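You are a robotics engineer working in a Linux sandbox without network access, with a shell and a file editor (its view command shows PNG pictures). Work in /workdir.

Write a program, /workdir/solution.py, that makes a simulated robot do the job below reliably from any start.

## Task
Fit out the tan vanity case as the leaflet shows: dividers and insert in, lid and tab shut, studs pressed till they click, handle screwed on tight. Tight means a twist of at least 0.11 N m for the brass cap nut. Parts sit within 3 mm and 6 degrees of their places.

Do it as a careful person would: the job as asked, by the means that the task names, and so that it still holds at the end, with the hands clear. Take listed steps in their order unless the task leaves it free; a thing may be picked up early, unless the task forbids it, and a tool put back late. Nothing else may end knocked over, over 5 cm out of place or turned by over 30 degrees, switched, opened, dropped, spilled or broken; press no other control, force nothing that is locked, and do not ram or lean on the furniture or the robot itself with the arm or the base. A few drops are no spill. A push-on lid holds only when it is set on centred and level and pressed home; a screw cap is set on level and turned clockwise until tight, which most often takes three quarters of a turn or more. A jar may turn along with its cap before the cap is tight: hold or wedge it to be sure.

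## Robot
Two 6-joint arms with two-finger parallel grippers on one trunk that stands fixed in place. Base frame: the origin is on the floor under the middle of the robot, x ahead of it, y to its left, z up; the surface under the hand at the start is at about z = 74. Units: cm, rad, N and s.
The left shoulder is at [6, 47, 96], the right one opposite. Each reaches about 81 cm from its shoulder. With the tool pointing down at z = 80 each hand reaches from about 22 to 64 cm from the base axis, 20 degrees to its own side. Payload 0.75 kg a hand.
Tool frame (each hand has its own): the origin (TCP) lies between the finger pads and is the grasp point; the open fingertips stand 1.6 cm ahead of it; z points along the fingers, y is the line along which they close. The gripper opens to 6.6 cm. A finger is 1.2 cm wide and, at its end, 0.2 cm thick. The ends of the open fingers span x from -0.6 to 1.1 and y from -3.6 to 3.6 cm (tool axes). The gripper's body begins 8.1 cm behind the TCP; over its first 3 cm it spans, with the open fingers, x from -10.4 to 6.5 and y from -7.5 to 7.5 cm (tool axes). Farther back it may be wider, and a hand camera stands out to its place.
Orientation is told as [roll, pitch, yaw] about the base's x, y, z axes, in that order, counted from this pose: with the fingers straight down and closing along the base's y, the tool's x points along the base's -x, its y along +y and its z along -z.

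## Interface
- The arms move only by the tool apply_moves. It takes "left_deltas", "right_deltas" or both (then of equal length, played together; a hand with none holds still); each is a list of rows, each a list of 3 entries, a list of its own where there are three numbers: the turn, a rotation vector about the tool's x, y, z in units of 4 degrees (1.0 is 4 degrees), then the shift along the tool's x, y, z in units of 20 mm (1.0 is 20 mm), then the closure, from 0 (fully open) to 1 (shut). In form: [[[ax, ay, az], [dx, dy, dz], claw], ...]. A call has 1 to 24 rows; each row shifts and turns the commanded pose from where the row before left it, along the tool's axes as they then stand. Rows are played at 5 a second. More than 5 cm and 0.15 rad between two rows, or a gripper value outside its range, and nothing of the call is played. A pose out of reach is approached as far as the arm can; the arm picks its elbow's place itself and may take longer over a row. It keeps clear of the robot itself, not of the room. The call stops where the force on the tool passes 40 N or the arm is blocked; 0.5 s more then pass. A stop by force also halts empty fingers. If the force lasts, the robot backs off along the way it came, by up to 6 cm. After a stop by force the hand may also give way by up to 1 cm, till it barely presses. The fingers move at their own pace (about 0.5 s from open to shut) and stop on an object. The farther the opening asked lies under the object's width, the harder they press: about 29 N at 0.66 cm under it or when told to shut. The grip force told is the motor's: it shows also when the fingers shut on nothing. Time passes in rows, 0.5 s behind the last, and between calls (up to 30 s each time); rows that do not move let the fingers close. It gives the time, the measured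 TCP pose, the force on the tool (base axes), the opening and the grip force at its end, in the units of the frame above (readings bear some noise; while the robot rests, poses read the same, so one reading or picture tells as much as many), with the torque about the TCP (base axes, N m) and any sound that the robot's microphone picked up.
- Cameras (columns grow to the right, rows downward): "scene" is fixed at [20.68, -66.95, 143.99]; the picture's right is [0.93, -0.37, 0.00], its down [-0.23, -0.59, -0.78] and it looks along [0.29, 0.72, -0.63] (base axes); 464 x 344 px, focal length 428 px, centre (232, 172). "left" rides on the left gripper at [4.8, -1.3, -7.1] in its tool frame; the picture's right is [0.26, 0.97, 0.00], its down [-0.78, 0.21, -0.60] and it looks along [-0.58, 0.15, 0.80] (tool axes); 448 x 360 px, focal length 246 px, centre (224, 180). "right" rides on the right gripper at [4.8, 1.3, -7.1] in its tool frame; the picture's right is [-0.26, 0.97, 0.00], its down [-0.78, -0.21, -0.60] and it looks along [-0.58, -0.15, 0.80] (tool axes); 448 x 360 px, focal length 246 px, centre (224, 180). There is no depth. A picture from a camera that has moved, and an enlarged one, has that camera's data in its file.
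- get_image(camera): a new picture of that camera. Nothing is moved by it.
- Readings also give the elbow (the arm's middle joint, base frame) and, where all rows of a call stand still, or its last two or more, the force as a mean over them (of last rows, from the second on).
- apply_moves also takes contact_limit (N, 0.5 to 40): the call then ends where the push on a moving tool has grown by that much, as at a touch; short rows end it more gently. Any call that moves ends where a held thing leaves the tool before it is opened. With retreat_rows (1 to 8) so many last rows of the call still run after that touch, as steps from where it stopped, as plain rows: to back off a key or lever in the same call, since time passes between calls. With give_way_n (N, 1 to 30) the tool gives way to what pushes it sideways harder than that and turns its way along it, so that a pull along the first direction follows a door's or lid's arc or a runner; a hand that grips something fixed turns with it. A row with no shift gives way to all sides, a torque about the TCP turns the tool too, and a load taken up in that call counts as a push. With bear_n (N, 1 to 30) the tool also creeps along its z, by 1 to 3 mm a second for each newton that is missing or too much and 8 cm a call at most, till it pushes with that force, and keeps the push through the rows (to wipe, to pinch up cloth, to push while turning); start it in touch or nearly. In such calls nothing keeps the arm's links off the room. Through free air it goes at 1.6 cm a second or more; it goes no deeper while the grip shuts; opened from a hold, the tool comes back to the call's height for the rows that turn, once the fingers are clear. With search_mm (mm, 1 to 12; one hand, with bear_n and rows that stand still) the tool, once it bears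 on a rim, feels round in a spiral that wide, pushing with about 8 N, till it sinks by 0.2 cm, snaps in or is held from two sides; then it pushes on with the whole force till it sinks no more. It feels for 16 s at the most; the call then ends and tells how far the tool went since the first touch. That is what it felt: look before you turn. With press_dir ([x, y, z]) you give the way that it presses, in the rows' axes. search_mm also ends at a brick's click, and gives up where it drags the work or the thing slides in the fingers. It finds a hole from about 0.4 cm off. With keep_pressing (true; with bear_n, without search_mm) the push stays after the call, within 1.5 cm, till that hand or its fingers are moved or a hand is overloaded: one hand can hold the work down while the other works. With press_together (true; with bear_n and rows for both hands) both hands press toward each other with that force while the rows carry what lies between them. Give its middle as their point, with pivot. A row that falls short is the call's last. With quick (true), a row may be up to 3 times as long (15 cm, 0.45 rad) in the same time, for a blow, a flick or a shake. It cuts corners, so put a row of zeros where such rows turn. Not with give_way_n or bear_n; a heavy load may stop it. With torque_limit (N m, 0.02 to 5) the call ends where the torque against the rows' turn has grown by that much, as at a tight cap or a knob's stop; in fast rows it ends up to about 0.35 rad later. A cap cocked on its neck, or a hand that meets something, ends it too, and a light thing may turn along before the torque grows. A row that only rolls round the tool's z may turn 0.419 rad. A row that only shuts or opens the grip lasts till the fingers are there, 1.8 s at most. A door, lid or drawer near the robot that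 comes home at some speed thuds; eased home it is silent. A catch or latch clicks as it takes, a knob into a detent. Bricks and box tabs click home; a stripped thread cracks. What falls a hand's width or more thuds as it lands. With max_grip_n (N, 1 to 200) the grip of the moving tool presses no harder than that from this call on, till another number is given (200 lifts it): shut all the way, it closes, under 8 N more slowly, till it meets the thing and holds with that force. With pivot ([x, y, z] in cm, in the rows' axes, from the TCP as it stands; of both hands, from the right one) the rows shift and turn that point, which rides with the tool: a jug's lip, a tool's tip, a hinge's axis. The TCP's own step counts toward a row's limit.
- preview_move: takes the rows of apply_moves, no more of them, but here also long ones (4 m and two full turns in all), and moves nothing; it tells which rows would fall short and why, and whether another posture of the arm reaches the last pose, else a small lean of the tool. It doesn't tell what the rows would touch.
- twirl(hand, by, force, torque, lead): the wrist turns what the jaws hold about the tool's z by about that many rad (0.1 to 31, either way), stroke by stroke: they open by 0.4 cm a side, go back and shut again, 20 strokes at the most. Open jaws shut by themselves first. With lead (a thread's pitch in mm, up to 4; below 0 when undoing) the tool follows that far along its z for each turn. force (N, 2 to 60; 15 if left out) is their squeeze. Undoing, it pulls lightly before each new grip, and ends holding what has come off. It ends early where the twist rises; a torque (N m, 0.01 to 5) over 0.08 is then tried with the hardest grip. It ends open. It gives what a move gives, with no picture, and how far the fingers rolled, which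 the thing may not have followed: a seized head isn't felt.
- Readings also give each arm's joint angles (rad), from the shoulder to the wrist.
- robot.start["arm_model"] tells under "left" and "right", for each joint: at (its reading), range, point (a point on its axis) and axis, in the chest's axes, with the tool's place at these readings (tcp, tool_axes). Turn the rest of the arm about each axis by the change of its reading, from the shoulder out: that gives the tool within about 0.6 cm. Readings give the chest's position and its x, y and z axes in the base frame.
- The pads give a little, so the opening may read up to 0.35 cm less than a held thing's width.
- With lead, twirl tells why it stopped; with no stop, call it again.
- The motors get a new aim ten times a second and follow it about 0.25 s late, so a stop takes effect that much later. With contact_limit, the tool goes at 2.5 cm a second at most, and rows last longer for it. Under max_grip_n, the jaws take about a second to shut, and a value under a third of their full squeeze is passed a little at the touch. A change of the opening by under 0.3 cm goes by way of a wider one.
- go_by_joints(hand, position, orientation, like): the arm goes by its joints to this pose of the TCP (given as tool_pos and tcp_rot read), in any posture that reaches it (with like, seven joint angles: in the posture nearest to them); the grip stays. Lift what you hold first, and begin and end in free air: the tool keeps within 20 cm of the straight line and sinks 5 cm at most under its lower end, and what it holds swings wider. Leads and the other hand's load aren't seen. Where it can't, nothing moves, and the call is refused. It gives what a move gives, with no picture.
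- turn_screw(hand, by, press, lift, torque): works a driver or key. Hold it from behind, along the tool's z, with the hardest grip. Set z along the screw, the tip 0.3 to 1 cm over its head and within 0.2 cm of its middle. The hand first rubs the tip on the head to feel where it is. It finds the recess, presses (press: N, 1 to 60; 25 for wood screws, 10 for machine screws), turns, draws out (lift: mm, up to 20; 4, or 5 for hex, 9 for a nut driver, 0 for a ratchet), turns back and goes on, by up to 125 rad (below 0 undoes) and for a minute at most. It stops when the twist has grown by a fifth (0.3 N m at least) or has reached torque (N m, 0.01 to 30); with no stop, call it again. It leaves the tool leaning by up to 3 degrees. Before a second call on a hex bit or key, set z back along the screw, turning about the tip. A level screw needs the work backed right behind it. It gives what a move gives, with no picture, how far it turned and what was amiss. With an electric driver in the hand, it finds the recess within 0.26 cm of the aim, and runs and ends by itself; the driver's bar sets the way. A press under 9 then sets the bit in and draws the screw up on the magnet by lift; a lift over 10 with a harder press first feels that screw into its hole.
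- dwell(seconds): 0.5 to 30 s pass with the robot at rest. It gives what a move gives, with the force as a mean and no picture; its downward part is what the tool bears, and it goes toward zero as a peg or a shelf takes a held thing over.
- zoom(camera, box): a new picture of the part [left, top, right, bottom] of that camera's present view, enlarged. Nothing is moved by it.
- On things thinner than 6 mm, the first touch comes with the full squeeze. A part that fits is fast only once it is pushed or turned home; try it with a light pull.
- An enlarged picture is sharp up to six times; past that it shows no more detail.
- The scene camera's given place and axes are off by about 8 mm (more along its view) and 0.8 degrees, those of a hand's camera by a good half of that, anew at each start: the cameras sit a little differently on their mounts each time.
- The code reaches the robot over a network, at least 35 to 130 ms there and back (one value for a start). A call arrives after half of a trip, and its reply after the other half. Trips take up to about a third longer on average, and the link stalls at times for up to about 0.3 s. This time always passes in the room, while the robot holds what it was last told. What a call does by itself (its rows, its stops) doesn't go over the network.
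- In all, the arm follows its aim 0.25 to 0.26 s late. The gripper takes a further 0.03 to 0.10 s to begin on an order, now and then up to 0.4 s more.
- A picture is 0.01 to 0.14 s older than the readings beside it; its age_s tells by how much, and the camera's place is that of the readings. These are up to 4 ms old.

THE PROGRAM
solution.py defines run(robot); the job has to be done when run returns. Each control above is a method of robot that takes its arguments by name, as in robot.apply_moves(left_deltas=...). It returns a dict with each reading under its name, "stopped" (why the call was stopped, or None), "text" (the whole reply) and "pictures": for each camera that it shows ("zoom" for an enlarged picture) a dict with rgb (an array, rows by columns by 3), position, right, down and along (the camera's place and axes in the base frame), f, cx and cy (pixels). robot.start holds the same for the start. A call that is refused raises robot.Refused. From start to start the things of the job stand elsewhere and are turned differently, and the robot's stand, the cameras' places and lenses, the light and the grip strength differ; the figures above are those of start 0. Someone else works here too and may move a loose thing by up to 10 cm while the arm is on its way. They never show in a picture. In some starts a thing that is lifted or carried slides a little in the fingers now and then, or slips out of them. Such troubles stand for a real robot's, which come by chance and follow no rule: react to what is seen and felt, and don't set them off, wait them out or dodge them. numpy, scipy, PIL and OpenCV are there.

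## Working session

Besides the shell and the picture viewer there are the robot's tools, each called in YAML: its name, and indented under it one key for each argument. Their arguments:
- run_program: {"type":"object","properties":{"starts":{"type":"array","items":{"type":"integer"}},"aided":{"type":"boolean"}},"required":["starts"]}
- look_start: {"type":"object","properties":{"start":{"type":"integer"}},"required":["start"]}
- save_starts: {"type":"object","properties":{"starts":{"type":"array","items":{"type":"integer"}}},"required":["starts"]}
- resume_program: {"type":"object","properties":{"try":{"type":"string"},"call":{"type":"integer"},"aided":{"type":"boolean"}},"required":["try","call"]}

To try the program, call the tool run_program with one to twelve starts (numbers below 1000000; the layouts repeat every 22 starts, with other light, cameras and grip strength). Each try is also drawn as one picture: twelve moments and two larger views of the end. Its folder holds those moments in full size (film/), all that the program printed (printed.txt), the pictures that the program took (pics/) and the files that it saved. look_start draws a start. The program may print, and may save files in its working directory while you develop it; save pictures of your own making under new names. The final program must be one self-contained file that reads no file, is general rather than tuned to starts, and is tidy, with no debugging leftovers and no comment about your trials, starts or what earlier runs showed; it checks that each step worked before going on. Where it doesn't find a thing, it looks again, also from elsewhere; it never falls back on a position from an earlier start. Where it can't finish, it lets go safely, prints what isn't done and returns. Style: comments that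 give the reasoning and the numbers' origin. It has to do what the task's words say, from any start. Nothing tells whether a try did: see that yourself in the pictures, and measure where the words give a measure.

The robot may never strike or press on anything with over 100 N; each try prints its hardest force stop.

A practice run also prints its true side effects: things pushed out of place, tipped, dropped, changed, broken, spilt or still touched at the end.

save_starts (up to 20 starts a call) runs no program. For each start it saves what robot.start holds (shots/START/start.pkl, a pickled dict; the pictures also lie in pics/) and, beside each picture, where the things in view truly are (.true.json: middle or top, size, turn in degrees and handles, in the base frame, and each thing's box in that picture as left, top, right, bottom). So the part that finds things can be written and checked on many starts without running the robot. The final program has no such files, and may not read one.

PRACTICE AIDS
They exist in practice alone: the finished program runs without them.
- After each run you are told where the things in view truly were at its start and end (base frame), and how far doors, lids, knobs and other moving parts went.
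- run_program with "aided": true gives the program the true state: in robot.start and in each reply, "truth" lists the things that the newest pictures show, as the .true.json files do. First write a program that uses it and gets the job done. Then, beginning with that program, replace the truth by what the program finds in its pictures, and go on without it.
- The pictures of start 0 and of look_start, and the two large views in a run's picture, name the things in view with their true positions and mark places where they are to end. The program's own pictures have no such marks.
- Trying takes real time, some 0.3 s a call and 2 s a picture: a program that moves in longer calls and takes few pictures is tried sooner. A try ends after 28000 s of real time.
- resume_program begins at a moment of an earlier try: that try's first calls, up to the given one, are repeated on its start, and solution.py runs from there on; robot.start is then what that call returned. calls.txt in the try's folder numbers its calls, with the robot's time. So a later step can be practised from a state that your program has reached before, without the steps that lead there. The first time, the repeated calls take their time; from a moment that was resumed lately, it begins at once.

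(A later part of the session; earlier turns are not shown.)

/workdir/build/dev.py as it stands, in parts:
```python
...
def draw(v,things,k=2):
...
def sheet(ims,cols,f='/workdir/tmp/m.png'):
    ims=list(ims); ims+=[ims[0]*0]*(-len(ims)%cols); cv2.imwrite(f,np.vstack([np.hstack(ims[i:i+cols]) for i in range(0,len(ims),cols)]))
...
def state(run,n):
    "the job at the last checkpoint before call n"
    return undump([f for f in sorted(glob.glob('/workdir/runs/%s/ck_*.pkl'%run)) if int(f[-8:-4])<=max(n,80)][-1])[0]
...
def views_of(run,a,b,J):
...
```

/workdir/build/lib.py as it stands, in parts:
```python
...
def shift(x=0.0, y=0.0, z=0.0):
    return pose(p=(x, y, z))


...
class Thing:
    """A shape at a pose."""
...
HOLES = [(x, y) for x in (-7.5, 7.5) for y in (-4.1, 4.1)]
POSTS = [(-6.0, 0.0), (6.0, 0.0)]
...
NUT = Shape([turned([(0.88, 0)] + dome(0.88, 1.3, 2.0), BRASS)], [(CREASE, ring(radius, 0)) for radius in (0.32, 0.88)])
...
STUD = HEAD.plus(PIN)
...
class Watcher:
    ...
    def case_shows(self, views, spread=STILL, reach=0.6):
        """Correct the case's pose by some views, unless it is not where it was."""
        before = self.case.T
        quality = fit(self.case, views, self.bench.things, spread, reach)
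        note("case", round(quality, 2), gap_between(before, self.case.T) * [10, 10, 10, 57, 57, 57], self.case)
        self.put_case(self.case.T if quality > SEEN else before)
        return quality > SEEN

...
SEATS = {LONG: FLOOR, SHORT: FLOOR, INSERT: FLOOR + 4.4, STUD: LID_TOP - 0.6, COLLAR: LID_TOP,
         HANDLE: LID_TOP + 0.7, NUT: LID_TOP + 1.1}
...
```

run_program:
  starts: [56,57,58,59,60,61,62,63,64,65]

```text
start 56: the program ran to its end; ended at 1873 s after 1121 calls; force stops 0; side effects: none; picture: runs/044_start56/film.png
truly, at the start (base frame, cm): tan vanity case middle [49.4, 14.7, 77.9], turned 94.0 degrees; long divider middle [50.1, 42.6, 76.8], turned 6.0 degrees; short divider middle [50.6, 38.2, 76.8], turned 6.0 degrees; cream jewellery insert middle [33.1, 11.5, 75.3], turned -84.0 degrees; leather handle middle [32.0, 32.7, 75.5], turned -65.0 degrees; brass handle collar middle [49.0, -7.7, 75.3], turned 51.0 degrees; brass handle collar middle [30.6, -9.4, 74.3], turned -116.0 degrees; brass cap nut middle [62.2, 9.1, 75.0], turned 176.0 degrees; brass cap nut middle [59.3, 1.4, 75.0], turned -101.0 degrees; brass corner stud middle [58.7, 4.7, 74.8], turned -8.0 degrees; brass corner stud middle [37.1, -12.4, 74.8], turned -80.0 degrees; brass corner stud middle [45.5, 27.1, 74.8], turned 44.0 degrees; brass corner stud middle [58.9, 12.0, 74.8], turned 168.0 degrees; closing tab middle [40.2, 14.1, 94.7], turned to 85.0 degrees (shut 0.0, open 100.0); vanity case lid middle [41.9, 14.2, 87.1], turned to 102.0 degrees (shut 0.0, open 102.0); divider stand middle [50.3, 40.4, 75.0], turned -84.0 degrees
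truly, at the end (base frame, cm): tan vanity case middle [33.6, 31.7, 77.9], turned 94.0 degrees; leather handle middle [33.5, 31.8, 85.4], turned 94.0 degrees; brass handle collar middle [33.1, 37.7, 83.6], turned 86.0 degrees; brass handle collar middle [34.0, 25.8, 83.6], turned -140.0 degrees; brass cap nut middle [34.1, 25.8, 85.3], turned -104.0 degrees; brass cap nut middle [33.1, 37.7, 85.3], turned -20.0 degrees; brass corner stud middle [30.1, 23.9, 83.5], turned 27.0 degrees; brass corner stud middle [28.9, 38.9, 83.5], turned 34.0 degrees; brass corner stud middle [38.3, 24.6, 83.5], turned 18.0 degrees; brass corner stud middle [37.1, 39.5, 83.5], turned -126.0 degrees; vanity case lid middle [33.6, 31.7, 82.5], turned to -0.0 degrees (shut 0.0, open 102.0); trough lid middle [32.5, -40.8, 75.2], turned -90.0 degrees; brown oil bottle middle [35.8, 53.3, 77.3], turned -90.0 degrees; white paint trough middle [33.7, -29.5, 75.5], turned -90.0 degrees; grey suede eraser middle [29.8, 56.3, 75.5], turned -94.0 degrees; white cleaner bottle middle [35.8, 59.3, 77.7], turned -90.0 degrees
truly, parts that move: closing tab turns from 0 (shut) to 100 (open) degrees: 85 at the start, 0 to 100 on the way, 0 at the end; vanity case lid turns from 0 (shut) to 102 (open) degrees: 102 at the start, -0 to 102 on the way, -0 at the end

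start 57: the program ran to its end; ended at 1201 s after 750 calls; force stops 0; side effects: none; picture: runs/044_start57/film.png
truly, at the start (base frame, cm): tan vanity case middle [42.5, 6.4, 77.9], turned 26.0 degrees; long divider middle [44.0, 36.6, 76.8], turned 15.0 degrees; short divider middle [45.1, 32.4, 76.8], turned 15.0 degrees; cream jewellery insert middle [24.6, 9.5, 75.3], turned 90.0 degrees; leather handle middle [49.2, 20.6, 75.5], turned 163.0 degrees; brass handle collar middle [53.5, -26.7, 74.3], turned -126.0 degrees; brass handle collar middle [26.1, -4.5, 74.3], turned 153.0 degrees; brass cap nut middle [43.7, -28.5, 75.0], turned -7.0 degrees; brass cap nut middle [46.2, -5.7, 75.0], turned 156.0 degrees; brass corner stud middle [33.8, -5.3, 74.8], turned 29.0 degrees; closing tab middle [38.5, 14.7, 94.7], turned to 85.0 degrees (shut 0.0, open 100.0); vanity case lid middle [39.3, 13.1, 87.1], turned to 102.0 degrees (shut 0.0, open 102.0); fittings board middle [40.5, -14.5, 74.5], turned -90.0 degrees; divider stand middle [44.6, 34.5, 75.0], turned -75.0 degrees; brown oil bottle middle [30.8, 43.3, 77.3], turned -90.0 degrees; roller cheek middle [43.5, -33.5, 76.3], turned -90.0 degrees
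truly, at the end (base frame, cm): tan vanity case middle [39.0, 10.4, 77.9], turned -97.0 degrees; leather handle middle [38.9, 10.4, 85.4], turned 82.0 degrees; brass handle collar middle [38.3, 4.5, 83.6], turned 169.0 degrees; brass handle collar middle [39.7, 16.3, 83.6], turned 175.0 degrees; brass cap nut middle [38.2, 4.5, 85.3], turned -179.0 degrees; brass cap nut middle [39.7, 16.4, 85.3], turned 74.0 degrees; brass corner stud middle [33.9, 3.5, 83.5], turned -34.0 degrees; brass corner stud middle [42.1, 2.5, 83.5], turned 95.0 degrees; brass corner stud middle [35.8, 18.4, 83.5], turned 82.0 degrees; brown oil bottle middle [30.8, 43.3, 77.3], turned -90.0 degrees; white cleaner bottle middle [30.8, 49.3, 77.7], turned -90.0 degrees; white paint trough middle [28.7, -39.5, 75.5], turned -90.0 degrees; grey suede eraser middle [24.8, 46.3, 75.5], turned -94.0 degrees; roller cheek middle [43.5, -40.5, 76.3], turned -90.0 degrees; trough lid middle [27.5, -50.8, 75.2], turned -90.0 degrees; roller cheek middle [43.5, -33.5, 76.3], turned -90.0 degrees
truly, parts that move: closing tab turns from 0 (shut) to 100 (open) degrees: 85 at the start, 0 to 100 on the way, 0 at the end; vanity case lid turns from 0 (shut) to 102 (open) degrees: 102 at the start, -0 to 102 on the way, -0 at the end

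start 58: the program ran to its end; ended at 1776 s after 1076 calls; force stops 0; side effects: none; picture: runs/044_start58/film.png
truly, at the start (base frame, cm): tan vanity case middle [46.1, 10.1, 77.9], turned 8.0 degrees; long divider middle [45.0, 33.2, 76.8], turned -6.0 degrees; short divider middle [44.5, 28.8, 76.8], turned -6.0 degrees; cream jewellery insert middle [26.8, 12.5, 75.3], turned 108.0 degrees; leather handle middle [26.8, 35.3, 75.5], turned 83.0 degrees; brass handle collar middle [44.0, 22.4, 74.3], turned 105.0 degrees; brass handle collar middle [47.9, -1.2, 74.3], turned 47.0 degrees; brass cap nut middle [33.9, -3.5, 75.0], turned 86.0 degrees; brass cap nut middle [59.3, 2.7, 75.0], turned -116.0 degrees; brass corner stud middle [54.0, -8.2, 74.8], turned 62.0 degrees; brass corner stud middle [39.3, -5.2, 74.8], turned -80.0 degrees; brass corner stud middle [29.2, -1.4, 74.8], turned -164.0 degrees; closing tab middle [44.8, 19.2, 94.7], turned to 85.0 degrees (shut 0.0, open 100.0); vanity case lid middle [45.1, 17.5, 87.1], turned to 102.0 degrees (shut 0.0, open 102.0); divider stand middle [44.8, 31.0, 75.0], turned -96.0 degrees; fittings board middle [38.6, -13.6, 74.5], turned -80.0 degrees
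truly, at the end (base frame, cm): tan vanity case middle [45.0, 19.0, 77.9], turned 168.0 degrees; leather handle middle [45.0, 19.1, 85.4], turned -12.0 degrees; brass handle collar middle [39.1, 20.2, 83.6], turned 53.0 degrees; brass cap nut middle [50.9, 17.8, 85.3], turned 92.0 degrees; brass cap nut middle [39.2, 20.2, 85.3], turned -113.0 degrees; brass corner stud middle [38.5, 24.5, 83.5], turned -171.0 degrees; brass corner stud middle [36.8, 16.5, 83.5], turned 113.0 degrees; brown oil bottle middle [30.8, 48.3, 77.3], turned -90.0 degrees; white paint trough middle [28.7, -34.5, 75.5], turned -90.0 degrees; trough lid middle [27.5, -45.8, 75.2], turned -90.0 degrees; white cleaner bottle middle [30.8, 54.3, 77.7], turned -90.0 degrees; grey suede eraser middle [24.8, 51.3, 75.5], turned -94.0 degrees; roller cheek middle [43.5, -35.5, 76.3], turned -90.0 degrees; closing tab middle [46.2, 24.6, 80.8], turned to 0.0 degrees (shut 0.0, open 100.0); roller base middle [41.2, -48.0, 78.0], turned -90.0 degrees; roller cheek middle [43.5, -28.5, 76.3], turned -90.0 degrees
truly, parts that move: closing tab turns from 0 (shut) to 100 (open) degrees: 85 at the start, 0 to 100 on the way, 0 at the end; vanity case lid turns from 0 (shut) to 102 (open) degrees: 102 at the start, -0 to 102 on the way, -0 at the end

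start 59: the program ran to its end; ended at 1140 s after 721 calls; force stops 0; side effects: none; picture: runs/044_start59/film.png
truly, at the start (base frame, cm): tan vanity case middle [41.4, 13.6, 77.9], turned -85.0 degrees; long divider middle [36.0, 41.1, 76.8], turned -16.0 degrees; short divider middle [34.8, 36.9, 76.8], turned -16.0 degrees; cream jewellery insert middle [25.9, 13.2, 75.3], turned -89.0 degrees; leather handle middle [35.8, 27.9, 75.5], turned 15.0 degrees; brass handle collar middle [45.0, 0.6, 75.3], turned -123.0 degrees; brass handle collar middle [49.5, -4.5, 75.3], turned 36.0 degrees; brass cap nut middle [62.5, 7.8, 75.0], turned 23.0 degrees; brass cap nut middle [40.1, 0.6, 76.0], turned 165.0 degrees; brass corner stud middle [51.7, 6.4, 74.8], turned -1.0 degrees; brass corner stud middle [40.4, -16.9, 74.8], turned 38.0 degrees; roller cheek middle [43.5, -23.5, 76.3], turned -90.0 degrees; closing tab middle [50.6, 14.3, 94.7], turned to 85.0 degrees (shut 0.0, open 100.0); fittings board middle [40.5, -4.5, 74.5], turned -90.0 degrees; roller cheek middle [43.5, -30.5, 76.3], turned -90.0 degrees; vanity case lid middle [48.9, 14.2, 87.1], turned to 102.0 degrees (shut 0.0, open 102.0)
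truly, at the end (base frame, cm): tan vanity case middle [52.6, 33.8, 77.9], turned -93.0 degrees; leather handle middle [52.7, 33.8, 85.4], turned 87.0 degrees; brass handle collar middle [52.4, 27.8, 83.6], turned 33.0 degrees; brass cap nut middle [52.3, 27.8, 85.3], turned 70.0 degrees; brass cap nut middle [52.9, 39.8, 85.3], turned -180.0 degrees; brass corner stud middle [48.2, 26.5, 83.5], turned 27.0 degrees; brass corner stud middle [56.4, 26.1, 83.5], turned -81.0 degrees; closing tab middle [46.9, 34.1, 80.8], turned to 0.0 degrees (shut 0.0, open 100.0); trough lid middle [27.5, -40.8, 75.2], turned -90.0 degrees; divider stand middle [35.4, 39.0, 75.0], turned -106.0 degrees; brown oil bottle middle [30.8, 53.3, 77.3], turned -90.0 degrees; white paint trough middle [28.7, -29.5, 75.5], turned -90.0 degrees; roller base middle [41.2, -43.0, 78.0], turned -90.0 degrees; vanity case lid middle [52.6, 33.8, 82.5], turned to -0.0 degrees (shut 0.0, open 102.0); roller cheek middle [43.5, -30.5, 76.3], turned -90.0 degrees; white cleaner bottle middle [30.8, 59.3, 77.7], turned -90.0 degrees
truly, parts that move: closing tab turns from 0 (shut) to 100 (open) degrees: 85 at the start, 0 to 100 on the way, 0 at the end; vanity case lid turns from 0 (shut) to 102 (open) degrees: 102 at the start, -0 to 102 on the way, -0 at the end

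start 60: the program ran to its end; ended at 1843 s after 1057 calls; force stops 0; side effects: none; picture: runs/044_start60/film.png
truly, at the start (base frame, cm): tan vanity case middle [44.7, 2.3, 77.9], turned 56.0 degrees; long divider middle [46.8, 31.3, 76.8], turned -10.0 degrees; short divider middle [46.0, 26.9, 76.8], turned -10.0 degrees; cream jewellery insert middle [27.8, 12.0, 75.3], turned 94.0 degrees; leather handle middle [48.6, 18.5, 75.5], turned 16.0 degrees; brass handle collar middle [57.0, -12.1, 74.3], turned 109.0 degrees; brass cap nut middle [38.5, -11.4, 75.0], turned 170.0 degrees; brass cap nut middle [48.1, -20.7, 76.0], turned -58.0 degrees; brass corner stud middle [51.6, -32.6, 74.8], turned -20.0 degrees; brass corner stud middle [27.2, -11.1, 74.8], turned 177.0 degrees; brass corner stud middle [61.4, -8.8, 74.8], turned -28.0 degrees; brass corner stud middle [47.3, -11.7, 74.8], turned 5.0 degrees; closing tab middle [37.1, 7.5, 94.7], turned to 85.0 degrees (shut 0.0, open 100.0); vanity case lid middle [38.5, 6.5, 87.1], turned to 102.0 degrees (shut 0.0, open 102.0); fittings board middle [42.8, -21.8, 74.5], turned -88.0 degrees; roller cheek middle [43.5, -38.5, 76.3], turned -90.0 degrees
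truly, at the end (base frame, cm): tan vanity case middle [43.4, 15.3, 77.9], turned 179.0 degrees; leather handle middle [43.4, 15.3, 85.4], turned -1.0 degrees; brass handle collar middle [37.3, 15.3, 83.6], turned -173.0 degrees; brass cap nut middle [49.4, 15.3, 85.3], turned -172.0 degrees; brass cap nut middle [48.1, -20.7, 76.0], turned -58.0 degrees; brass corner stud middle [35.8, 11.3, 83.5], turned -21.0 degrees; brass corner stud middle [50.9, 19.4, 83.5], turned -125.0 degrees; brass corner stud middle [35.9, 19.5, 83.5], turned 2.0 degrees; brass corner stud middle [50.8, 11.2, 83.5], turned 6.0 degrees; white cleaner bottle middle [30.8, 44.3, 77.7], turned -90.0 degrees; brown oil bottle middle [30.8, 38.3, 77.3], turned -90.0 degrees; grey suede eraser middle [24.8, 41.3, 75.5], turned -94.0 degrees; white paint trough middle [28.7, -44.5, 75.5], turned -90.0 degrees; horsehair brush middle [27.8, 50.3, 75.5], turned -88.0 degrees; roller cheek middle [43.5, -38.5, 76.3], turned -90.0 degrees; roller cheek middle [43.5, -45.5, 76.3], turned -90.0 degrees
truly, parts that move: closing tab turns from 0 (shut) to 100 (open) degrees: 85 at the start, 0 to 100 on the way, 0 at the end; vanity case lid turns from 0 (shut) to 102 (open) degrees: 102 at the start, -0 to 102 on the way, -0 at the end

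start 61: the program ran to its end; ended at 1000 s after 595 calls; force stops 0; side effects: none; picture: runs/044_start61/film.png
truly, at the start (base frame, cm): tan vanity case middle [51.8, 6.4, 77.9], turned -2.0 degrees; long divider middle [37.5, 35.6, 76.8], turned 16.0 degrees; short divider middle [38.8, 31.3, 76.8], turned 16.0 degrees; cream jewellery insert middle [30.0, 6.7, 75.3], turned 3.0 degrees; leather handle middle [26.7, 23.1, 75.5], turned 171.0 degrees; brass handle collar middle [41.7, -18.8, 75.3], turned 9.0 degrees; brass handle collar middle [64.8, -13.2, 74.3], turned 47.0 degrees; brass cap nut middle [27.3, -1.3, 75.0], turned 12.0 degrees; brass cap nut middle [52.0, -4.1, 75.0], turned -141.0 degrees; brass corner stud middle [45.0, -29.3, 74.8], turned -18.0 degrees; brass corner stud middle [35.5, -6.3, 74.8], turned 3.0 degrees; closing tab middle [52.1, 15.6, 94.7], turned to 85.0 degrees (shut 0.0, open 100.0); vanity case lid middle [52.0, 13.9, 87.1], turned to 102.0 degrees (shut 0.0, open 102.0); roller cheek middle [43.5, -33.5, 76.3], turned -90.0 degrees; roller cheek middle [43.5, -40.5, 76.3], turned -90.0 degrees; fittings board middle [41.7, -16.0, 74.5], turned -97.0 degrees
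truly, at the end (base frame, cm): tan vanity case middle [45.3, 17.2, 77.9], turned -71.0 degrees; short divider middle [45.3, 17.1, 76.7], turned 18.0 degrees; cream jewellery insert middle [45.1, 17.2, 80.2], turned -71.0 degrees; leather handle middle [26.7, 23.1, 75.5], turned 171.0 degrees; brass handle collar middle [41.7, -18.8, 75.3], turned 9.0 degrees; brass handle collar middle [64.8, -13.2, 74.3], turned 47.0 degrees; brass cap nut middle [27.3, -1.3, 75.0], turned 12.0 degrees; brass cap nut middle [52.0, -4.1, 75.0], turned -141.0 degrees; brass corner stud middle [45.0, -29.3, 74.8], turned -18.0 degrees; brass corner stud middle [26.0, -22.2, 74.8], turned -75.0 degrees; brass corner stud middle [26.5, -14.6, 74.8], turned 108.0 degrees; brown oil bottle middle [30.8, 43.3, 77.3], turned -90.0 degrees; white cleaner bottle middle [30.8, 49.3, 77.7], turned -90.0 degrees; white paint trough middle [28.7, -39.5, 75.5], turned -90.0 degrees; grey suede eraser middle [24.8, 46.3, 75.5], turned -94.0 degrees; divider stand middle [38.1, 33.5, 75.0], turned -74.0 degrees
truly, parts that move: closing tab turns from 0 (shut) to 100 (open) degrees: 85 at the start, 85 to 85.7 on the way, 85.7 at the end; vanity case lid turns from 0 (shut) to 102 (open) degrees: 102 at the start, 101.6 to 102 on the way, 102 at the end

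start 62: the program ran to its end; ended at 1105 s after 686 calls; force stops 0; side effects: none; picture: runs/044_start62/film.png
truly, at the start (base frame, cm): tan vanity case middle [42.4, 24.9, 77.9], turned -94.0 degrees; long divider middle [32.6, 52.4, 76.8], turned 21.0 degrees; short divider middle [34.1, 48.2, 76.8], turned 21.0 degrees; cream jewellery insert middle [28.4, 25.0, 75.3], turned -90.0 degrees; leather handle middle [50.0, 43.6, 75.5], turned 153.0 degrees; brass handle collar middle [25.6, 38.4, 74.3], turned -55.0 degrees; brass handle collar middle [49.4, -5.8, 74.3], turned -128.0 degrees; brass cap nut middle [27.3, 11.9, 75.0], turned -81.0 degrees; brass cap nut middle [47.1, -4.9, 74.9], turned -4.0 degrees; fittings board middle [40.5, 5.5, 74.5], turned -90.0 degrees; closing tab middle [51.6, 24.2, 94.7], turned to 85.0 degrees (shut 0.0, open 100.0); roller cheek middle [43.5, -13.5, 76.3], turned -90.0 degrees; vanity case lid middle [49.8, 24.4, 87.1], turned to 102.0 degrees (shut 0.0, open 102.0); white paint trough middle [28.7, -19.5, 75.5], turned -90.0 degrees; roller cheek middle [43.5, -20.5, 76.3], turned -90.0 degrees; brass bearing middle [52.5, -13.5, 74.8], turned -90.0 degrees
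truly, at the end (base frame, cm): tan vanity case middle [42.2, 24.9, 77.9], turned -95.0 degrees; leather handle middle [42.3, 24.9, 85.4], turned 85.0 degrees; brass handle collar middle [42.8, 30.8, 83.6], turned -29.0 degrees; brass handle collar middle [41.8, 18.8, 83.6], turned -40.0 degrees; brass cap nut middle [42.7, 30.9, 85.3], turned -47.0 degrees; brass cap nut middle [41.8, 18.9, 85.3], turned -44.0 degrees; brass corner stud middle [37.5, 17.7, 83.5], turned -13.0 degrees; brass corner stud middle [38.8, 32.7, 83.5], turned -29.0 degrees; brass corner stud middle [46.9, 32.0, 83.5], turned -41.0 degrees; brass corner stud middle [45.7, 17.1, 83.5], turned 44.0 degrees; closing tab middle [36.5, 25.4, 80.8], turned to 0.0 degrees (shut 0.0, open 100.0); vanity case lid middle [42.2, 24.9, 82.5], turned to -0.0 degrees (shut 0.0, open 102.0); black bearing keeper middle [34.5, -46.8, 75.8], turned -90.0 degrees; red thumb nut middle [26.0, -46.5, 74.7], turned -90.0 degrees; trough lid middle [27.5, -30.8, 75.2], turned -90.0 degrees; black bearing keeper middle [34.5, -53.2, 75.8], turned -90.0 degrees
truly, parts that move: closing tab turns from 0 (shut) to 100 (open) degrees: 85 at the start, 0 to 100 on the way, 0 at the end; vanity case lid turns from 0 (shut) to 102 (open) degrees: 102 at the start, -0 to 102 on the way, -0 at the end

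start 63: the program ran to its end; ended at 1285 s after 807 calls; force stops 0; side effects: none; picture: runs/044_start63/film.png
truly, at the start (base frame, cm): tan vanity case middle [41.1, 11.3, 77.9], turned -89.0 degrees; long divider middle [42.7, 35.6, 76.8], turned 22.0 degrees; short divider middle [44.4, 31.5, 76.8], turned 22.0 degrees; cream jewellery insert middle [27.2, 17.9, 75.3], turned 98.0 degrees; leather handle middle [42.4, 25.3, 75.5], turned -2.0 degrees; brass handle collar middle [34.5, -1.1, 74.3], turned 94.0 degrees; brass handle collar middle [36.3, -22.8, 74.3], turned 145.0 degrees; brass cap nut middle [47.0, -16.9, 76.0], turned -117.0 degrees; brass cap nut middle [26.1, 2.4, 75.0], turned 138.0 degrees; brass corner stud middle [41.3, -20.9, 74.8], turned 145.0 degrees; brass corner stud middle [41.2, -2.3, 74.8], turned 94.0 degrees; closing tab middle [50.3, 11.4, 94.7], turned to 85.0 degrees (shut 0.0, open 100.0); vanity case lid middle [48.6, 11.3, 87.1], turned to 102.0 degrees (shut 0.0, open 102.0); divider stand middle [43.6, 33.5, 75.0], turned -68.0 degrees; fittings board middle [43.3, -12.6, 74.5], turned -89.0 degrees; roller cheek middle [43.5, -28.5, 76.3], turned -90.0 degrees
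truly, at the end (base frame, cm): tan vanity case middle [41.6, 16.3, 77.9], turned -83.0 degrees; leather handle middle [41.7, 16.2, 85.4], turned 97.0 degrees; brass handle collar middle [42.3, 10.4, 83.6], turned 60.0 degrees; brass cap nut middle [42.3, 10.3, 85.3], turned 40.0 degrees; brass cap nut middle [40.9, 22.2, 85.3], turned 131.0 degrees; brass corner stud middle [46.6, 9.3, 83.5], turned 152.0 degrees; brass corner stud middle [38.4, 8.3, 83.5], turned 62.0 degrees; brass corner stud middle [44.8, 24.2, 83.5], turned 37.0 degrees; brass corner stud middle [36.7, 23.2, 83.5], turned 160.0 degrees; brown oil bottle middle [30.8, 48.3, 77.3], turned -90.0 degrees; white paint trough middle [28.7, -34.5, 75.5], turned -90.0 degrees; trough lid middle [27.5, -45.8, 75.2], turned -90.0 degrees; white cleaner bottle middle [30.8, 54.3, 77.7], turned -90.0 degrees; grey suede eraser middle [24.8, 51.3, 75.5], turned -94.0 degrees; roller cheek middle [43.5, -35.5, 76.3], turned -90.0 degrees; roller base middle [41.2, -48.0, 78.0], turned -90.0 degrees
truly, parts that move: closing tab turns from 0 (shut) to 100 (open) degrees: 85 at the start, 0 to 100 on the way, 0 at the end; vanity case lid turns from 0 (shut) to 102 (open) degrees: 102 at the start, -0 to 102 on the way, -0 at the end

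start 64: the program ran to its end; ended at 1877 s after 1169 calls; force stops 0; side effects: none; picture: runs/044_start64/film.png
truly, at the start (base frame, cm): tan vanity case middle [42.4, 1.1, 77.9], turned -92.0 degrees; long divider middle [38.5, 29.6, 76.8], turned -9.0 degrees; short divider middle [37.8, 25.3, 76.8], turned -9.0 degrees; cream jewellery insert middle [27.4, 9.1, 75.3], turned 102.0 degrees; leather handle middle [53.3, 20.6, 75.5], turned 109.0 degrees; brass handle collar middle [42.8, -24.2, 75.3], turned 104.0 degrees; brass handle collar middle [26.9, -7.9, 74.3], turned 178.0 degrees; brass cap nut middle [31.3, -29.0, 75.0], turned -101.0 degrees; brass corner stud middle [33.6, -9.8, 74.8], turned -27.0 degrees; brass corner stud middle [40.2, -11.9, 74.8], turned -66.0 degrees; brass corner stud middle [39.0, -35.0, 74.8], turned -162.0 degrees; brass corner stud middle [46.4, -11.3, 74.8], turned 155.0 degrees; closing tab middle [51.6, 0.8, 94.7], turned to 85.0 degrees (shut 0.0, open 100.0); vanity case lid middle [49.9, 0.9, 87.1], turned to 102.0 degrees (shut 0.0, open 102.0); fittings board middle [44.5, -23.2, 74.5], turned -93.0 degrees; roller cheek middle [43.5, -38.5, 76.3], turned -90.0 degrees
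truly, at the end (base frame, cm): tan vanity case middle [43.0, 16.6, 77.9], turned -170.0 degrees; leather handle middle [43.0, 16.6, 85.4], turned 9.0 degrees; brass handle collar middle [37.1, 15.5, 83.6], turned 53.0 degrees; brass cap nut middle [48.9, 17.6, 85.3], turned -119.0 degrees; brass cap nut middle [37.1, 15.6, 85.3], turned -153.0 degrees; brass corner stud middle [36.3, 11.3, 83.5], turned 117.0 degrees; brass corner stud middle [34.9, 19.4, 83.5], turned 160.0 degrees; white cleaner bottle middle [30.8, 44.3, 77.7], turned -90.0 degrees; brown oil bottle middle [30.8, 38.3, 77.3], turned -90.0 degrees; grey suede eraser middle [24.8, 41.3, 75.5], turned -94.0 degrees; white paint trough middle [28.7, -44.5, 75.5], turned -90.0 degrees; horsehair brush middle [27.8, 50.3, 75.5], turned -88.0 degrees; roller cheek middle [43.5, -38.5, 76.3], turned -90.0 degrees; roller cheek middle [43.5, -45.5, 76.3], turned -90.0 degrees; divider stand middle [38.2, 27.6, 75.0], turned -98.0 degrees; trough lid middle [27.5, -55.8, 75.2], turned -90.0 degrees
truly, parts that move: closing tab turns from 0 (shut) to 100 (open) degrees: 85 at the start, 0 to 100 on the way, 0 at the end; vanity case lid turns from 0 (shut) to 102 (open) degrees: 102 at the start, -0 to 102 on the way, -0 at the end

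start 65: the program ran to its end; ended at 1130 s after 668 calls; force stops 0; side effects: none; picture: runs/044_start65/film.png
truly, at the start (base frame, cm): tan vanity case middle [57.2, 23.0, 77.9], turned 88.0 degrees; long divider middle [41.9, 42.9, 76.8], turned 25.0 degrees; short divider middle [43.7, 38.9, 76.8], turned 25.0 degrees; cream jewellery insert middle [42.0, 21.3, 75.3], turned 84.0 degrees; leather handle middle [63.5, 3.6, 75.5], turned -117.0 degrees; brass handle collar middle [44.8, -13.6, 74.3], turned -27.0 degrees; brass handle collar middle [39.0, -12.1, 74.3], turned -13.0 degrees; brass cap nut middle [32.9, 20.1, 75.0], turned -156.0 degrees; brass cap nut middle [26.5, 0.0, 74.9], turned -86.0 degrees; closing tab middle [48.0, 23.4, 94.7], turned to 85.0 degrees (shut 0.0, open 100.0); vanity case lid middle [49.7, 23.3, 87.1], turned to 102.0 degrees (shut 0.0, open 102.0); fittings board middle [38.0, -2.1, 74.5], turned -84.0 degrees; roller cheek middle [43.5, -23.5, 76.3], turned -90.0 degrees; divider stand middle [42.8, 40.9, 75.0], turned -65.0 degrees; white paint trough middle [28.7, -29.5, 75.5], turned -90.0 degrees; brass bearing middle [52.5, -23.5, 74.8], turned -90.0 degrees
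truly, at the end (base frame, cm): tan vanity case middle [47.6, 27.3, 77.9], turned -156.0 degrees; leather handle middle [34.5, 14.3, 75.5], turned 136.0 degrees; brass handle collar middle [42.1, 24.7, 83.6], turned -75.0 degrees; brass handle collar middle [53.1, 29.7, 83.6], turned 1.0 degrees; brass cap nut middle [32.9, 20.2, 75.0], turned -157.0 degrees; brass cap nut middle [26.5, 0.0, 74.9], turned -86.0 degrees; brass corner stud middle [42.5, 20.5, 83.5], turned -20.0 degrees; brass corner stud middle [56.1, 26.6, 83.5], turned -7.0 degrees; trough lid middle [27.5, -40.8, 75.2], turned -90.0 degrees; brown oil bottle middle [30.8, 53.3, 77.3], turned -90.0 degrees; white paint trough middle [28.7, -29.5, 75.5], turned -90.0 degrees; vanity case lid middle [47.6, 27.3, 82.5], turned to -0.0 degrees (shut 0.0, open 102.0); roller base middle [41.2, -43.0, 78.0], turned -90.0 degrees; divider stand middle [42.8, 40.9, 75.0], turned -65.0 degrees; roller cheek middle [43.5, -30.5, 76.3], turned -90.0 degrees; black bearing keeper middle [34.5, -56.8, 75.8], turned -90.0 degrees
truly, parts that move: closing tab turns from 0 (shut) to 100 (open) degrees: 85 at the start, 0 to 100 on the way, 0 at the end; vanity case lid turns from 0 (shut) to 102 (open) degrees: 102 at the start, -0 to 102 on the way, -0 at the end
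```

```bash
cd /workdir; tools/sum 044 | cut -c1-200
```

```text
-- 044_start56 #1121 1873s end cpu 198 pecks 10 relays 6
#678 #678 1149s !! stopped in row 9 (left hand): the torque grew by the amount asked; the commanded pose is now the measured one 
#802 cap nut 2: the cap nut is not in its place
#889 cap nut 2: no loose cap nut was found
#973 cap nut 2: no loose cap nut was found
#973 cap nut 2: no loose cap nut was found
#973 cap nut 2: no loose cap nut was found
#1121 #1121 1873s FAILED cap nut 2
-- 044_start57 #750 1201s end cpu 71 pecks 9 relays 4
#729 #729 1176s !! stopped in row 2 (left hand): the torque grew by the amount asked; the commanded pose is now the measured one 
-- 044_start58 #1076 1776s end cpu 126 pecks 10 relays 6
#382 stud 2: the stud is not in its place
#382 looking: the left hand can't get a view there
#382 looking: the right hand can't get a view there
#970 cap nut 2: the fingers missed the cap nut
-- 044_start59 #721 1140s end cpu 87 pecks 9 relays 2
-- 044_start60 #1057 1843s end cpu 199 pecks 8 relays 10
#204 the insert: the insert is not where it was
#893 cap nut 2: no loose cap nut was found
#899 cap nut 2: the cap nut is not where it was
#915 cap nut 2: the cap nut is not where it was
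#1050 cap nut 2: no loose cap nut was found
#1056 cap nut 2: the cap nut is not where it was
#1056 #1056 1840s FAILED cap nut 2
-- 044_start61 #595 1000s end cpu 89 pecks 0 relays 0
#139 the long divider: the long divider doesn't sit in its place
#294 the insert: the insert doesn't sit in its place
#367 the insert: the insert doesn't sit in its place
#440 the insert: the insert doesn't sit in its place
#519 the insert: the insert doesn't sit in its place
#593 the insert: the insert doesn't sit in its place
#593 #593 992s FAILED the insert
-- 044_start62 #686 1105s end cpu 79 pecks 13 relays 2
#546 #546 883s !! stopped in row 4 (left hand): the torque grew by the amount asked; the commanded pose is now the measured one 
-- 044_start63 #807 1284s end cpu 88 pecks 10 relays 4
-- 044_start64 #1169 1877s end cpu 177 pecks 16 relays 6
#922 cap nut 2: no loose cap nut was found
#1035 cap nut 2: no loose cap nut was found
#1149 #1149 1850s !! stopped in row 3 (left hand): the torque grew by the amount asked; the commanded pose is now the measured one 
-- 044_start65 #668 1130s end cpu 109 pecks 6 relays 8
#535 the handle: neither hand can take the handle
#621 the handle: the fingers shut to 0.00 cm, not on the handle
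#636 the handle: the fingers shut to 0.00 cm, not on the handle
#650 the handle: the fingers shut to 0.00 cm, not on the handle
#664 the handle: the fingers shut to 0.00 cm, not on the handle
#664 #664 1123s FAILED the handle
```

```bash
cd /workdir; tools/o 044_start56 785 803 | cut -c1-200; echo; tools/o 044_start58 345 400 | cut -c1-200; echo; tools/o 044_start58 940 1000 | cut -c1-200
```

```text
#786 1318s stroke 37.79 1.67 [-0.02, -0.2, 0.1] [6.33 0.3 10.86]
#790 1322s settle 1 [-0.26 -0.11 0.42 0.04 -0.25 0.07]
#795 1327s twists 8 [0.2 0.24 0.21] 1.69 [-1.0, 1.3, 4.6]
#802 1338s case 0.59 [-0.56 0.38 -0.04 -0.01 0.17 -0.2] Ca[34.14 31.99 78.05] y94.8 t0
#802 1338s sits [0.17 0.17] [-0.1 -0.18 0.32] 0.52 N[33.61 37.98 85.49] y-85.3 t1
cap nut 2: the cap nut is not in its place

#351 634s confirm 0.70 S[23.89 -12.51 74.89] y0.0 t0
#351 634s there [np.float64(0.7)] S[23.89 -12.51 74.89] y0.0 t0
#351 634s fetch 1.55 20.00
#354 648s missed 1.25 [-7.38 14.31 0.99 -11.83 8.62 2.1]
#356 649s hover 0.59 [-0.82 0.24 0 0.01 -0 -0] S[23.81 -12.48 74.89] y0.0 t0
#359 653s settle 1 [-0.43 0.04 -0.31 0.2 -0.06 0.02]
#360 654s grip 1.24
#364 660s hold [0.38 0.38 0.34 0.34 0.09 -0.09] [-1.15 2.61 -0.11] S[51.86 12.41 85.7] y-61.7 t1
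#364 660s case 0.73 [-0.26 -0.02 -0.27 0.04 0.04 0.05] Ca[44.1 18.12 77.97] y178.6 t0
#372 670s dip 6 0.35 [0.07 -1.01 0.26 -0.35 -0.49 -0.09]
#373 671s peck -0.36 [-0.61 0.06 -3.62 0.2 0.35 0.03] [-3.5, 2.0, 4.9]
#374 673s press 8 0.19 [3.3, -0.8, 10.7]
#375 674s press 15 -0.25 [0.9, -0.9, 13.9]
#382 684s case 0.64 [0.48 0.37 -0.1 0.03 0.08 0.01] Ca[44.15 18.15 77.96] y178.6 t0
#382 684s sits [0.07 0.07] [-1.67 0.98 2.53] 0.54 S[51.55 14.07 83.76] y-61.7 t1
stud 2: the stud is not in its place
looking: the left hand can't get a view there
looking: the right hand can't get a view there
#387 696s confirm 0.64 S[53.3 -7.85 74.86] y-0.0 t1
#387 696s there [np.float64(0.63)] S[53.3 -7.85 74.86] y-0.0 t1
#387 696s fetch inf False
#387 696s relay right 1.26 [38 2 74] 0.00 10.00
#389 700s hover 0.53 [0.11 0.04 0.04 -0.01 0.01 -0] S[53.31 -7.85 74.87] y-0.0 t1
#392 704s settle 1 [0.53 0.23 0.3 0.29 -0.03 -0.12]
#393 705s grip 1.27
#396 709s hold [0.53 0.51 0.47 0.47 0.15 0.26] [-0.51 0.03 0.19] S[38.38 2.03 77.32] y30.1 t0

#940 1606s settle 1 [-0.1 0.47 -0.26 -0.43 -0.02 0.38]
#942 1613s stroke 25.86 1.59 [0.2, 0.16, 0.07] [5.78 -0.12 10.99]
#949 1622s settle 3 [-0.26 -0.28 -0.7 0.36 -0.1 -0.03]
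#951 1627s stroke 31.36 1.59 [-0.17, -0.23, 0.02] [5.58 -0.2 10.93]
#958 1637s settle 3 [-1.13 -1.17 0.27 -0.19 -0.23 -0.05]
#960 1643s stroke 36.84 1.54 [-0.3, 0.0, 0.07] [5.43 -0.45 10.91]
#963 1648s settle 0 [-0.28 0.16 1.14 -0.58 -0.45 0]
#965 1651s stroke 37.79 1.46 [-0.17, -0.15, 0.1] [6.21 0.04 10.92]
#970 1656s settle 2 [-0.69 -0.09 -0.52 0.09 0.18 0.17]
cap nut 2: the fingers missed the cap nut
#981 1670s case 0.50 [4.92 7.24 0.17 -0.04 0.03 -7.12] Ca[43.97 19.23 77.97] y169.4 t0
#981 1670s sits [0.26 0.3 0.02 0.1] [0.01 -0.02 0.49] 0.82 N[38.08 20.33 85.42] y19.4 t1
#981 1670s way 0 0.00
#988 1681s settle 2 [0.06 -0.03 0.63 0.23 0.09 -0.04]
#998 1691s twists 8 [0.04 0.07 0.03 0.02 0.05 0.02 -0.01 0.01] 1.70 [0.8, -0.9, 9.0]
```

```bash
cd /workdir/build; cat > ../tmp/a.py <<'E'
from dev import *
ims=[]
for run,a,b,kind,at in [('044_start56',795,802,NUT,POSTS[1]),('044_start58',374,382,STUD,HOLES[1])]:
    J=state(run,b); V=views_of(run,a,b,J)[-2:]
    J.case_shows(V); p=Thing(kind,J.case.T@shift(*at,SEATS[kind]))
    ims+=[cv2.resize(draw(v,k,1),(375,300)) for v in V for k in ([],[p])]
sheet(ims,4)
E
python - < ../tmp/a.py
```

```text
(no output)
```

View /workdir/tmp/m.png

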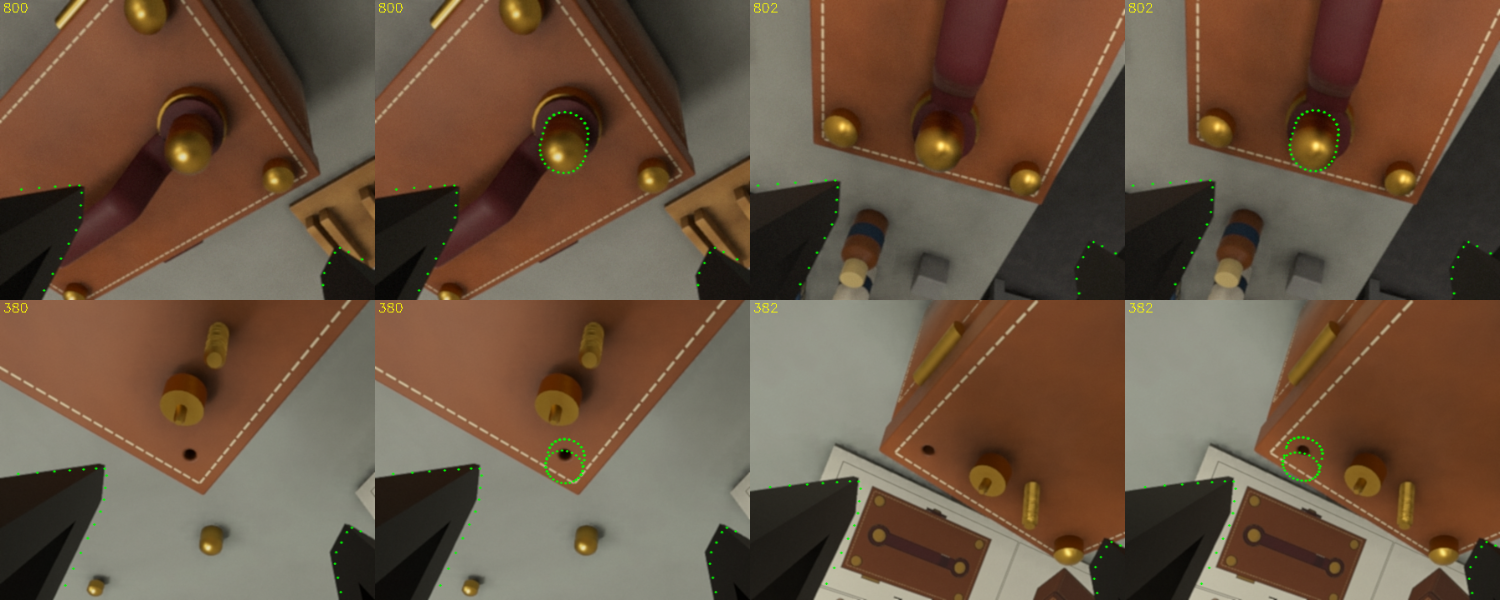

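```bash
cd /workdir; tools/o 044_start60 775 1060 | cut -c1-170 | head -50; echo; tools/o 044_start64 800 1080 | cut -c1-170 | head -50
```

```text
#775 1291s twists 8 [0.06 0.04 -0.03 0.04 0.1 0.15 0.26 0.28] 1.58 [-3.9, 2.8, 6.2]
#782 1302s case 0.69 [-0.05 1.13 -0.14 -0.05 -0.24 -1.05] Ca[43.32 15.15 77.91] y179.4 t0
#782 1302s sits [0.27 0.27] [-0.12 0.39 0.31] 0.23 N[49.3 15.07 85.34] y89.7 t0
#782 1302s ===== 15 cap nut 2 cpu 91
#787 1314s confirm 0.35 N[47.95 -20.92 76] y0.0 t1
#787 1314s there [np.float64(0.35)] N[47.95 -20.91 76] y-0.0 t1
#801 1348s confirm 0.14 N[52.72 -38.5 74.05] y140.6 t82
#801 1348s there []
#815 1383s confirm 0.23 N[52.09 -39.4 75.15] y-67.9 t73
#815 1383s there []
#893 1511s confirm 0.24 N[52.42 -38.62 74.29] y-93.7 t109
#893 1511s there []
cap nut 2: no loose cap nut was found
#897 1519s confirm 0.37 N[47.97 -20.95 75.99] y0.0 t1
#897 1519s there [np.float64(0.38)] N[47.97 -20.95 75.99] y0.0 t1
#897 1519s fetch inf False
#897 1519s relay right 0.73 [34 -2 74] 0.00 0.00
#899 1523s hover 0.22 [0.18 0.27 0.02 -0.01 0.02 -0] N[47.99 -20.93 75.99] y0.0 t1
cap nut 2: the cap nut is not where it was
#913 1560s confirm 0.38 N[47.93 -20.91 75.99] y-0.0 t1
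#913 1560s there [np.float64(0.38)] N[47.93 -20.91 75.99] y-0.0 t1
#913 1560s fetch inf False
#913 1560s relay right 0.73 [34 -2 74] 0.00 0.00
#915 1566s hover 0.20 [0.4 0.06 0.05 0 0.01 -0] N[47.97 -20.9 75.99] y-0.0 t1
cap nut 2: the cap nut is not where it was
#924 1589s missed 0.70 [2.21 13.76 -1.58 -2.24 0.39 3.11]
#930 1603s confirm 0.20 N[52.36 -38.33 74.8] y145.9 t80
#930 1603s there []
#943 1635s confirm 0.16 N[52.21 -39.22 74.98] y0.1 t1
#943 1635s there []
#947 1644s confirm 0.34 N[47.97 -20.95 76.07] y0.0 t0
#947 1644s there [np.float64(0.34)] N[47.97 -20.95 76.07] y0.1 t0
#959 1672s confirm 0.01 N[51.48 -42.76 76.41] y116.5 t84
#959 1672s there []
#972 1704s confirm 0.22 N[52.15 -38.46 74.96] y93.0 t102
#972 1704s there []
#1050 1828s confirm 0.19 N[52.29 -38.61 74.94] y-0.2 t2
#1050 1828s there []
cap nut 2: no loose cap nut was found
#1054 1835s confirm 0.39 N[47.99 -20.95 75.97] y0.0 t1
#1054 1835s there [np.float64(0.4)] N[47.99 -20.95 75.97] y0.0 t1
#1054 1835s fetch inf False
#1054 1835s relay right 0.73 [34 -2 74] 0.00 0.00
#1056 1840s hover 0.20 [-0.05 0.48 -0.02 -0.02 -0 -0] N[47.98 -20.9 75.97] y0.0 t1
cap nut 2: the cap nut is not where it was
#1056 1840s FAILED cap nut 2
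#1056 1840s ===== end cpu 199
#1057 1843s end cpu 199

#806 1248s case 0.67 [0.02 2.71 -0.33 -0.04 -0.15 -1.12] Ca[43.75 16.83 78.05] y-168.7 t0
#806 1248s sits [0.32 0.29] [-0.4 0.33 -0.37] 0.62 N[49.6 17.97 85.42] y71.8 t1
#806 1248s ===== 15 cap nut 2 cpu 95
#811 1260s confirm 0.38 N[31.69 -29.05 74.79] y0.2 t1
#811 1260s there [np.float64(0.33)] N[31.69 -29.05 74.78] y0.0 t1
#824 1293s confirm 0.19 N[52.77 -45.95 75] y0.0 t1
#824 1293s there []
#829 1303s confirm 0.17 N[52.88 -38.95 74.92] y-0.0 t4
#829 1303s there []
#909 1435s confirm 0.28 N[52.63 -45.76 74.8] y-113.4 t74
#909 1435s there [np.float64(0.31)] N[52.9 -45.75 74.9] y87.9 t109
#922 1472s confirm 0.30 N[52.67 -39.66 74.78] y-66.4 t86
#922 1472s there [np.float64(0.34)] N[53.13 -39.4 74.75] y89.8 t87
cap nut 2: no loose cap nut was found
#926 1483s confirm 0.38 N[31.71 -29.09 74.76] y0.1 t1
#926 1483s there [np.float64(0.33)] N[31.71 -29.08 74.77] y0.1 t2
#931 1494s confirm 0.21 N[53.13 -39.3 74.73] y86.8 t87
#931 1494s there []
#936 1503s confirm 0.24 N[52.84 -45.59 74.9] y95.0 t109
#936 1503s there []
#1015 1626s confirm 0.25 N[52.76 -45.71 75.02] y0.1 t2
#1015 1626s there [np.float64(0.3)] N[53.02 -45.94 74.87] y-174.3 t84
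#1020 1637s confirm 0.23 N[53.42 -38.77 74.27] y177.7 t80
#1020 1637s there []
#1035 1676s confirm 0.31 N[52.79 -38.84 74.7] y-80.1 t108
#1035 1676s there []
cap nut 2: no loose cap nut was found
#1039 1686s confirm 0.40 N[31.77 -29.08 74.8] y0.1 t1
#1039 1686s there [np.float64(0.38)] N[31.76 -29.07 74.81] y0.0 t2
#1039 1686s fetch inf False
#1039 1686s relay right 1.11 [30 -4 74] 0.00 0.00
#1041 1691s hover 0.28 [-0.27 0.25 0.13 -0.03 -0.01 0] N[31.74 -29.05 74.82] y0.0 t2
#1048 1698s settle 4 [0.54 0.5 -0.62 -0.09 0.1 -0.03]
#1049 1699s grip 1.68
#1052 1705s hold [0.35 0.34 0.25 0.23 0.02 0.13] [0.79 -0.1 0.38] N[29.93 -4.21 77.14] y30.2 t1
#1054 1708s dip 1 0.30 [-0.01 0.21 0 0.5 -0.25 0.1]
#1060 1721s missed 0.72 [3.11 15.73 -5.19 -5.95 6.39 5.59]
#1064 1726s confirm 0.51 N[29.91 -4.06 75.07] y30.5 t0
#1064 1726s there [np.float64(0.51)] N[29.91 -4.05 75.09] y30.5 t1
#1064 1726s fetch 0.02 0.00
#1066 1730s hover 0.38 [0.62 -0.11 0.14 -0.06 -0.11 0] N[29.97 -4.06 75.1] y30.5 t1
#1069 1734s settle 1 [-0.11 0.14 0.03 -0.12 0.02 0.09]
#1070 1735s grip 1.62
#1074 1740s hold [0.31 0.29 0.23 0.24 -0.03 0.12] [-0.55 -0.24 -0.1] N[36.56 15.54 87.89] y-168.6 t1
#1074 1740s case 0.68 [0.26 -0.09 -0.59 0.02 -0.02 -0.08] Ca[43.79 16.81 77.99] y-168.8 t0
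#1076 1742s dip 1 0.33 [0.22 -0.09 0 0.1 -0.01 -0.36]
#1077 1744s peck -0.26 [0.16 0.73 -2.6 0.76 0.5 -0.4] [-4.5, 4.1, 6.8]
#1078 1744s stroke 0.65 1.59 [0.03, 0.07, 0.0] [5.76 0.15 11.15]
```

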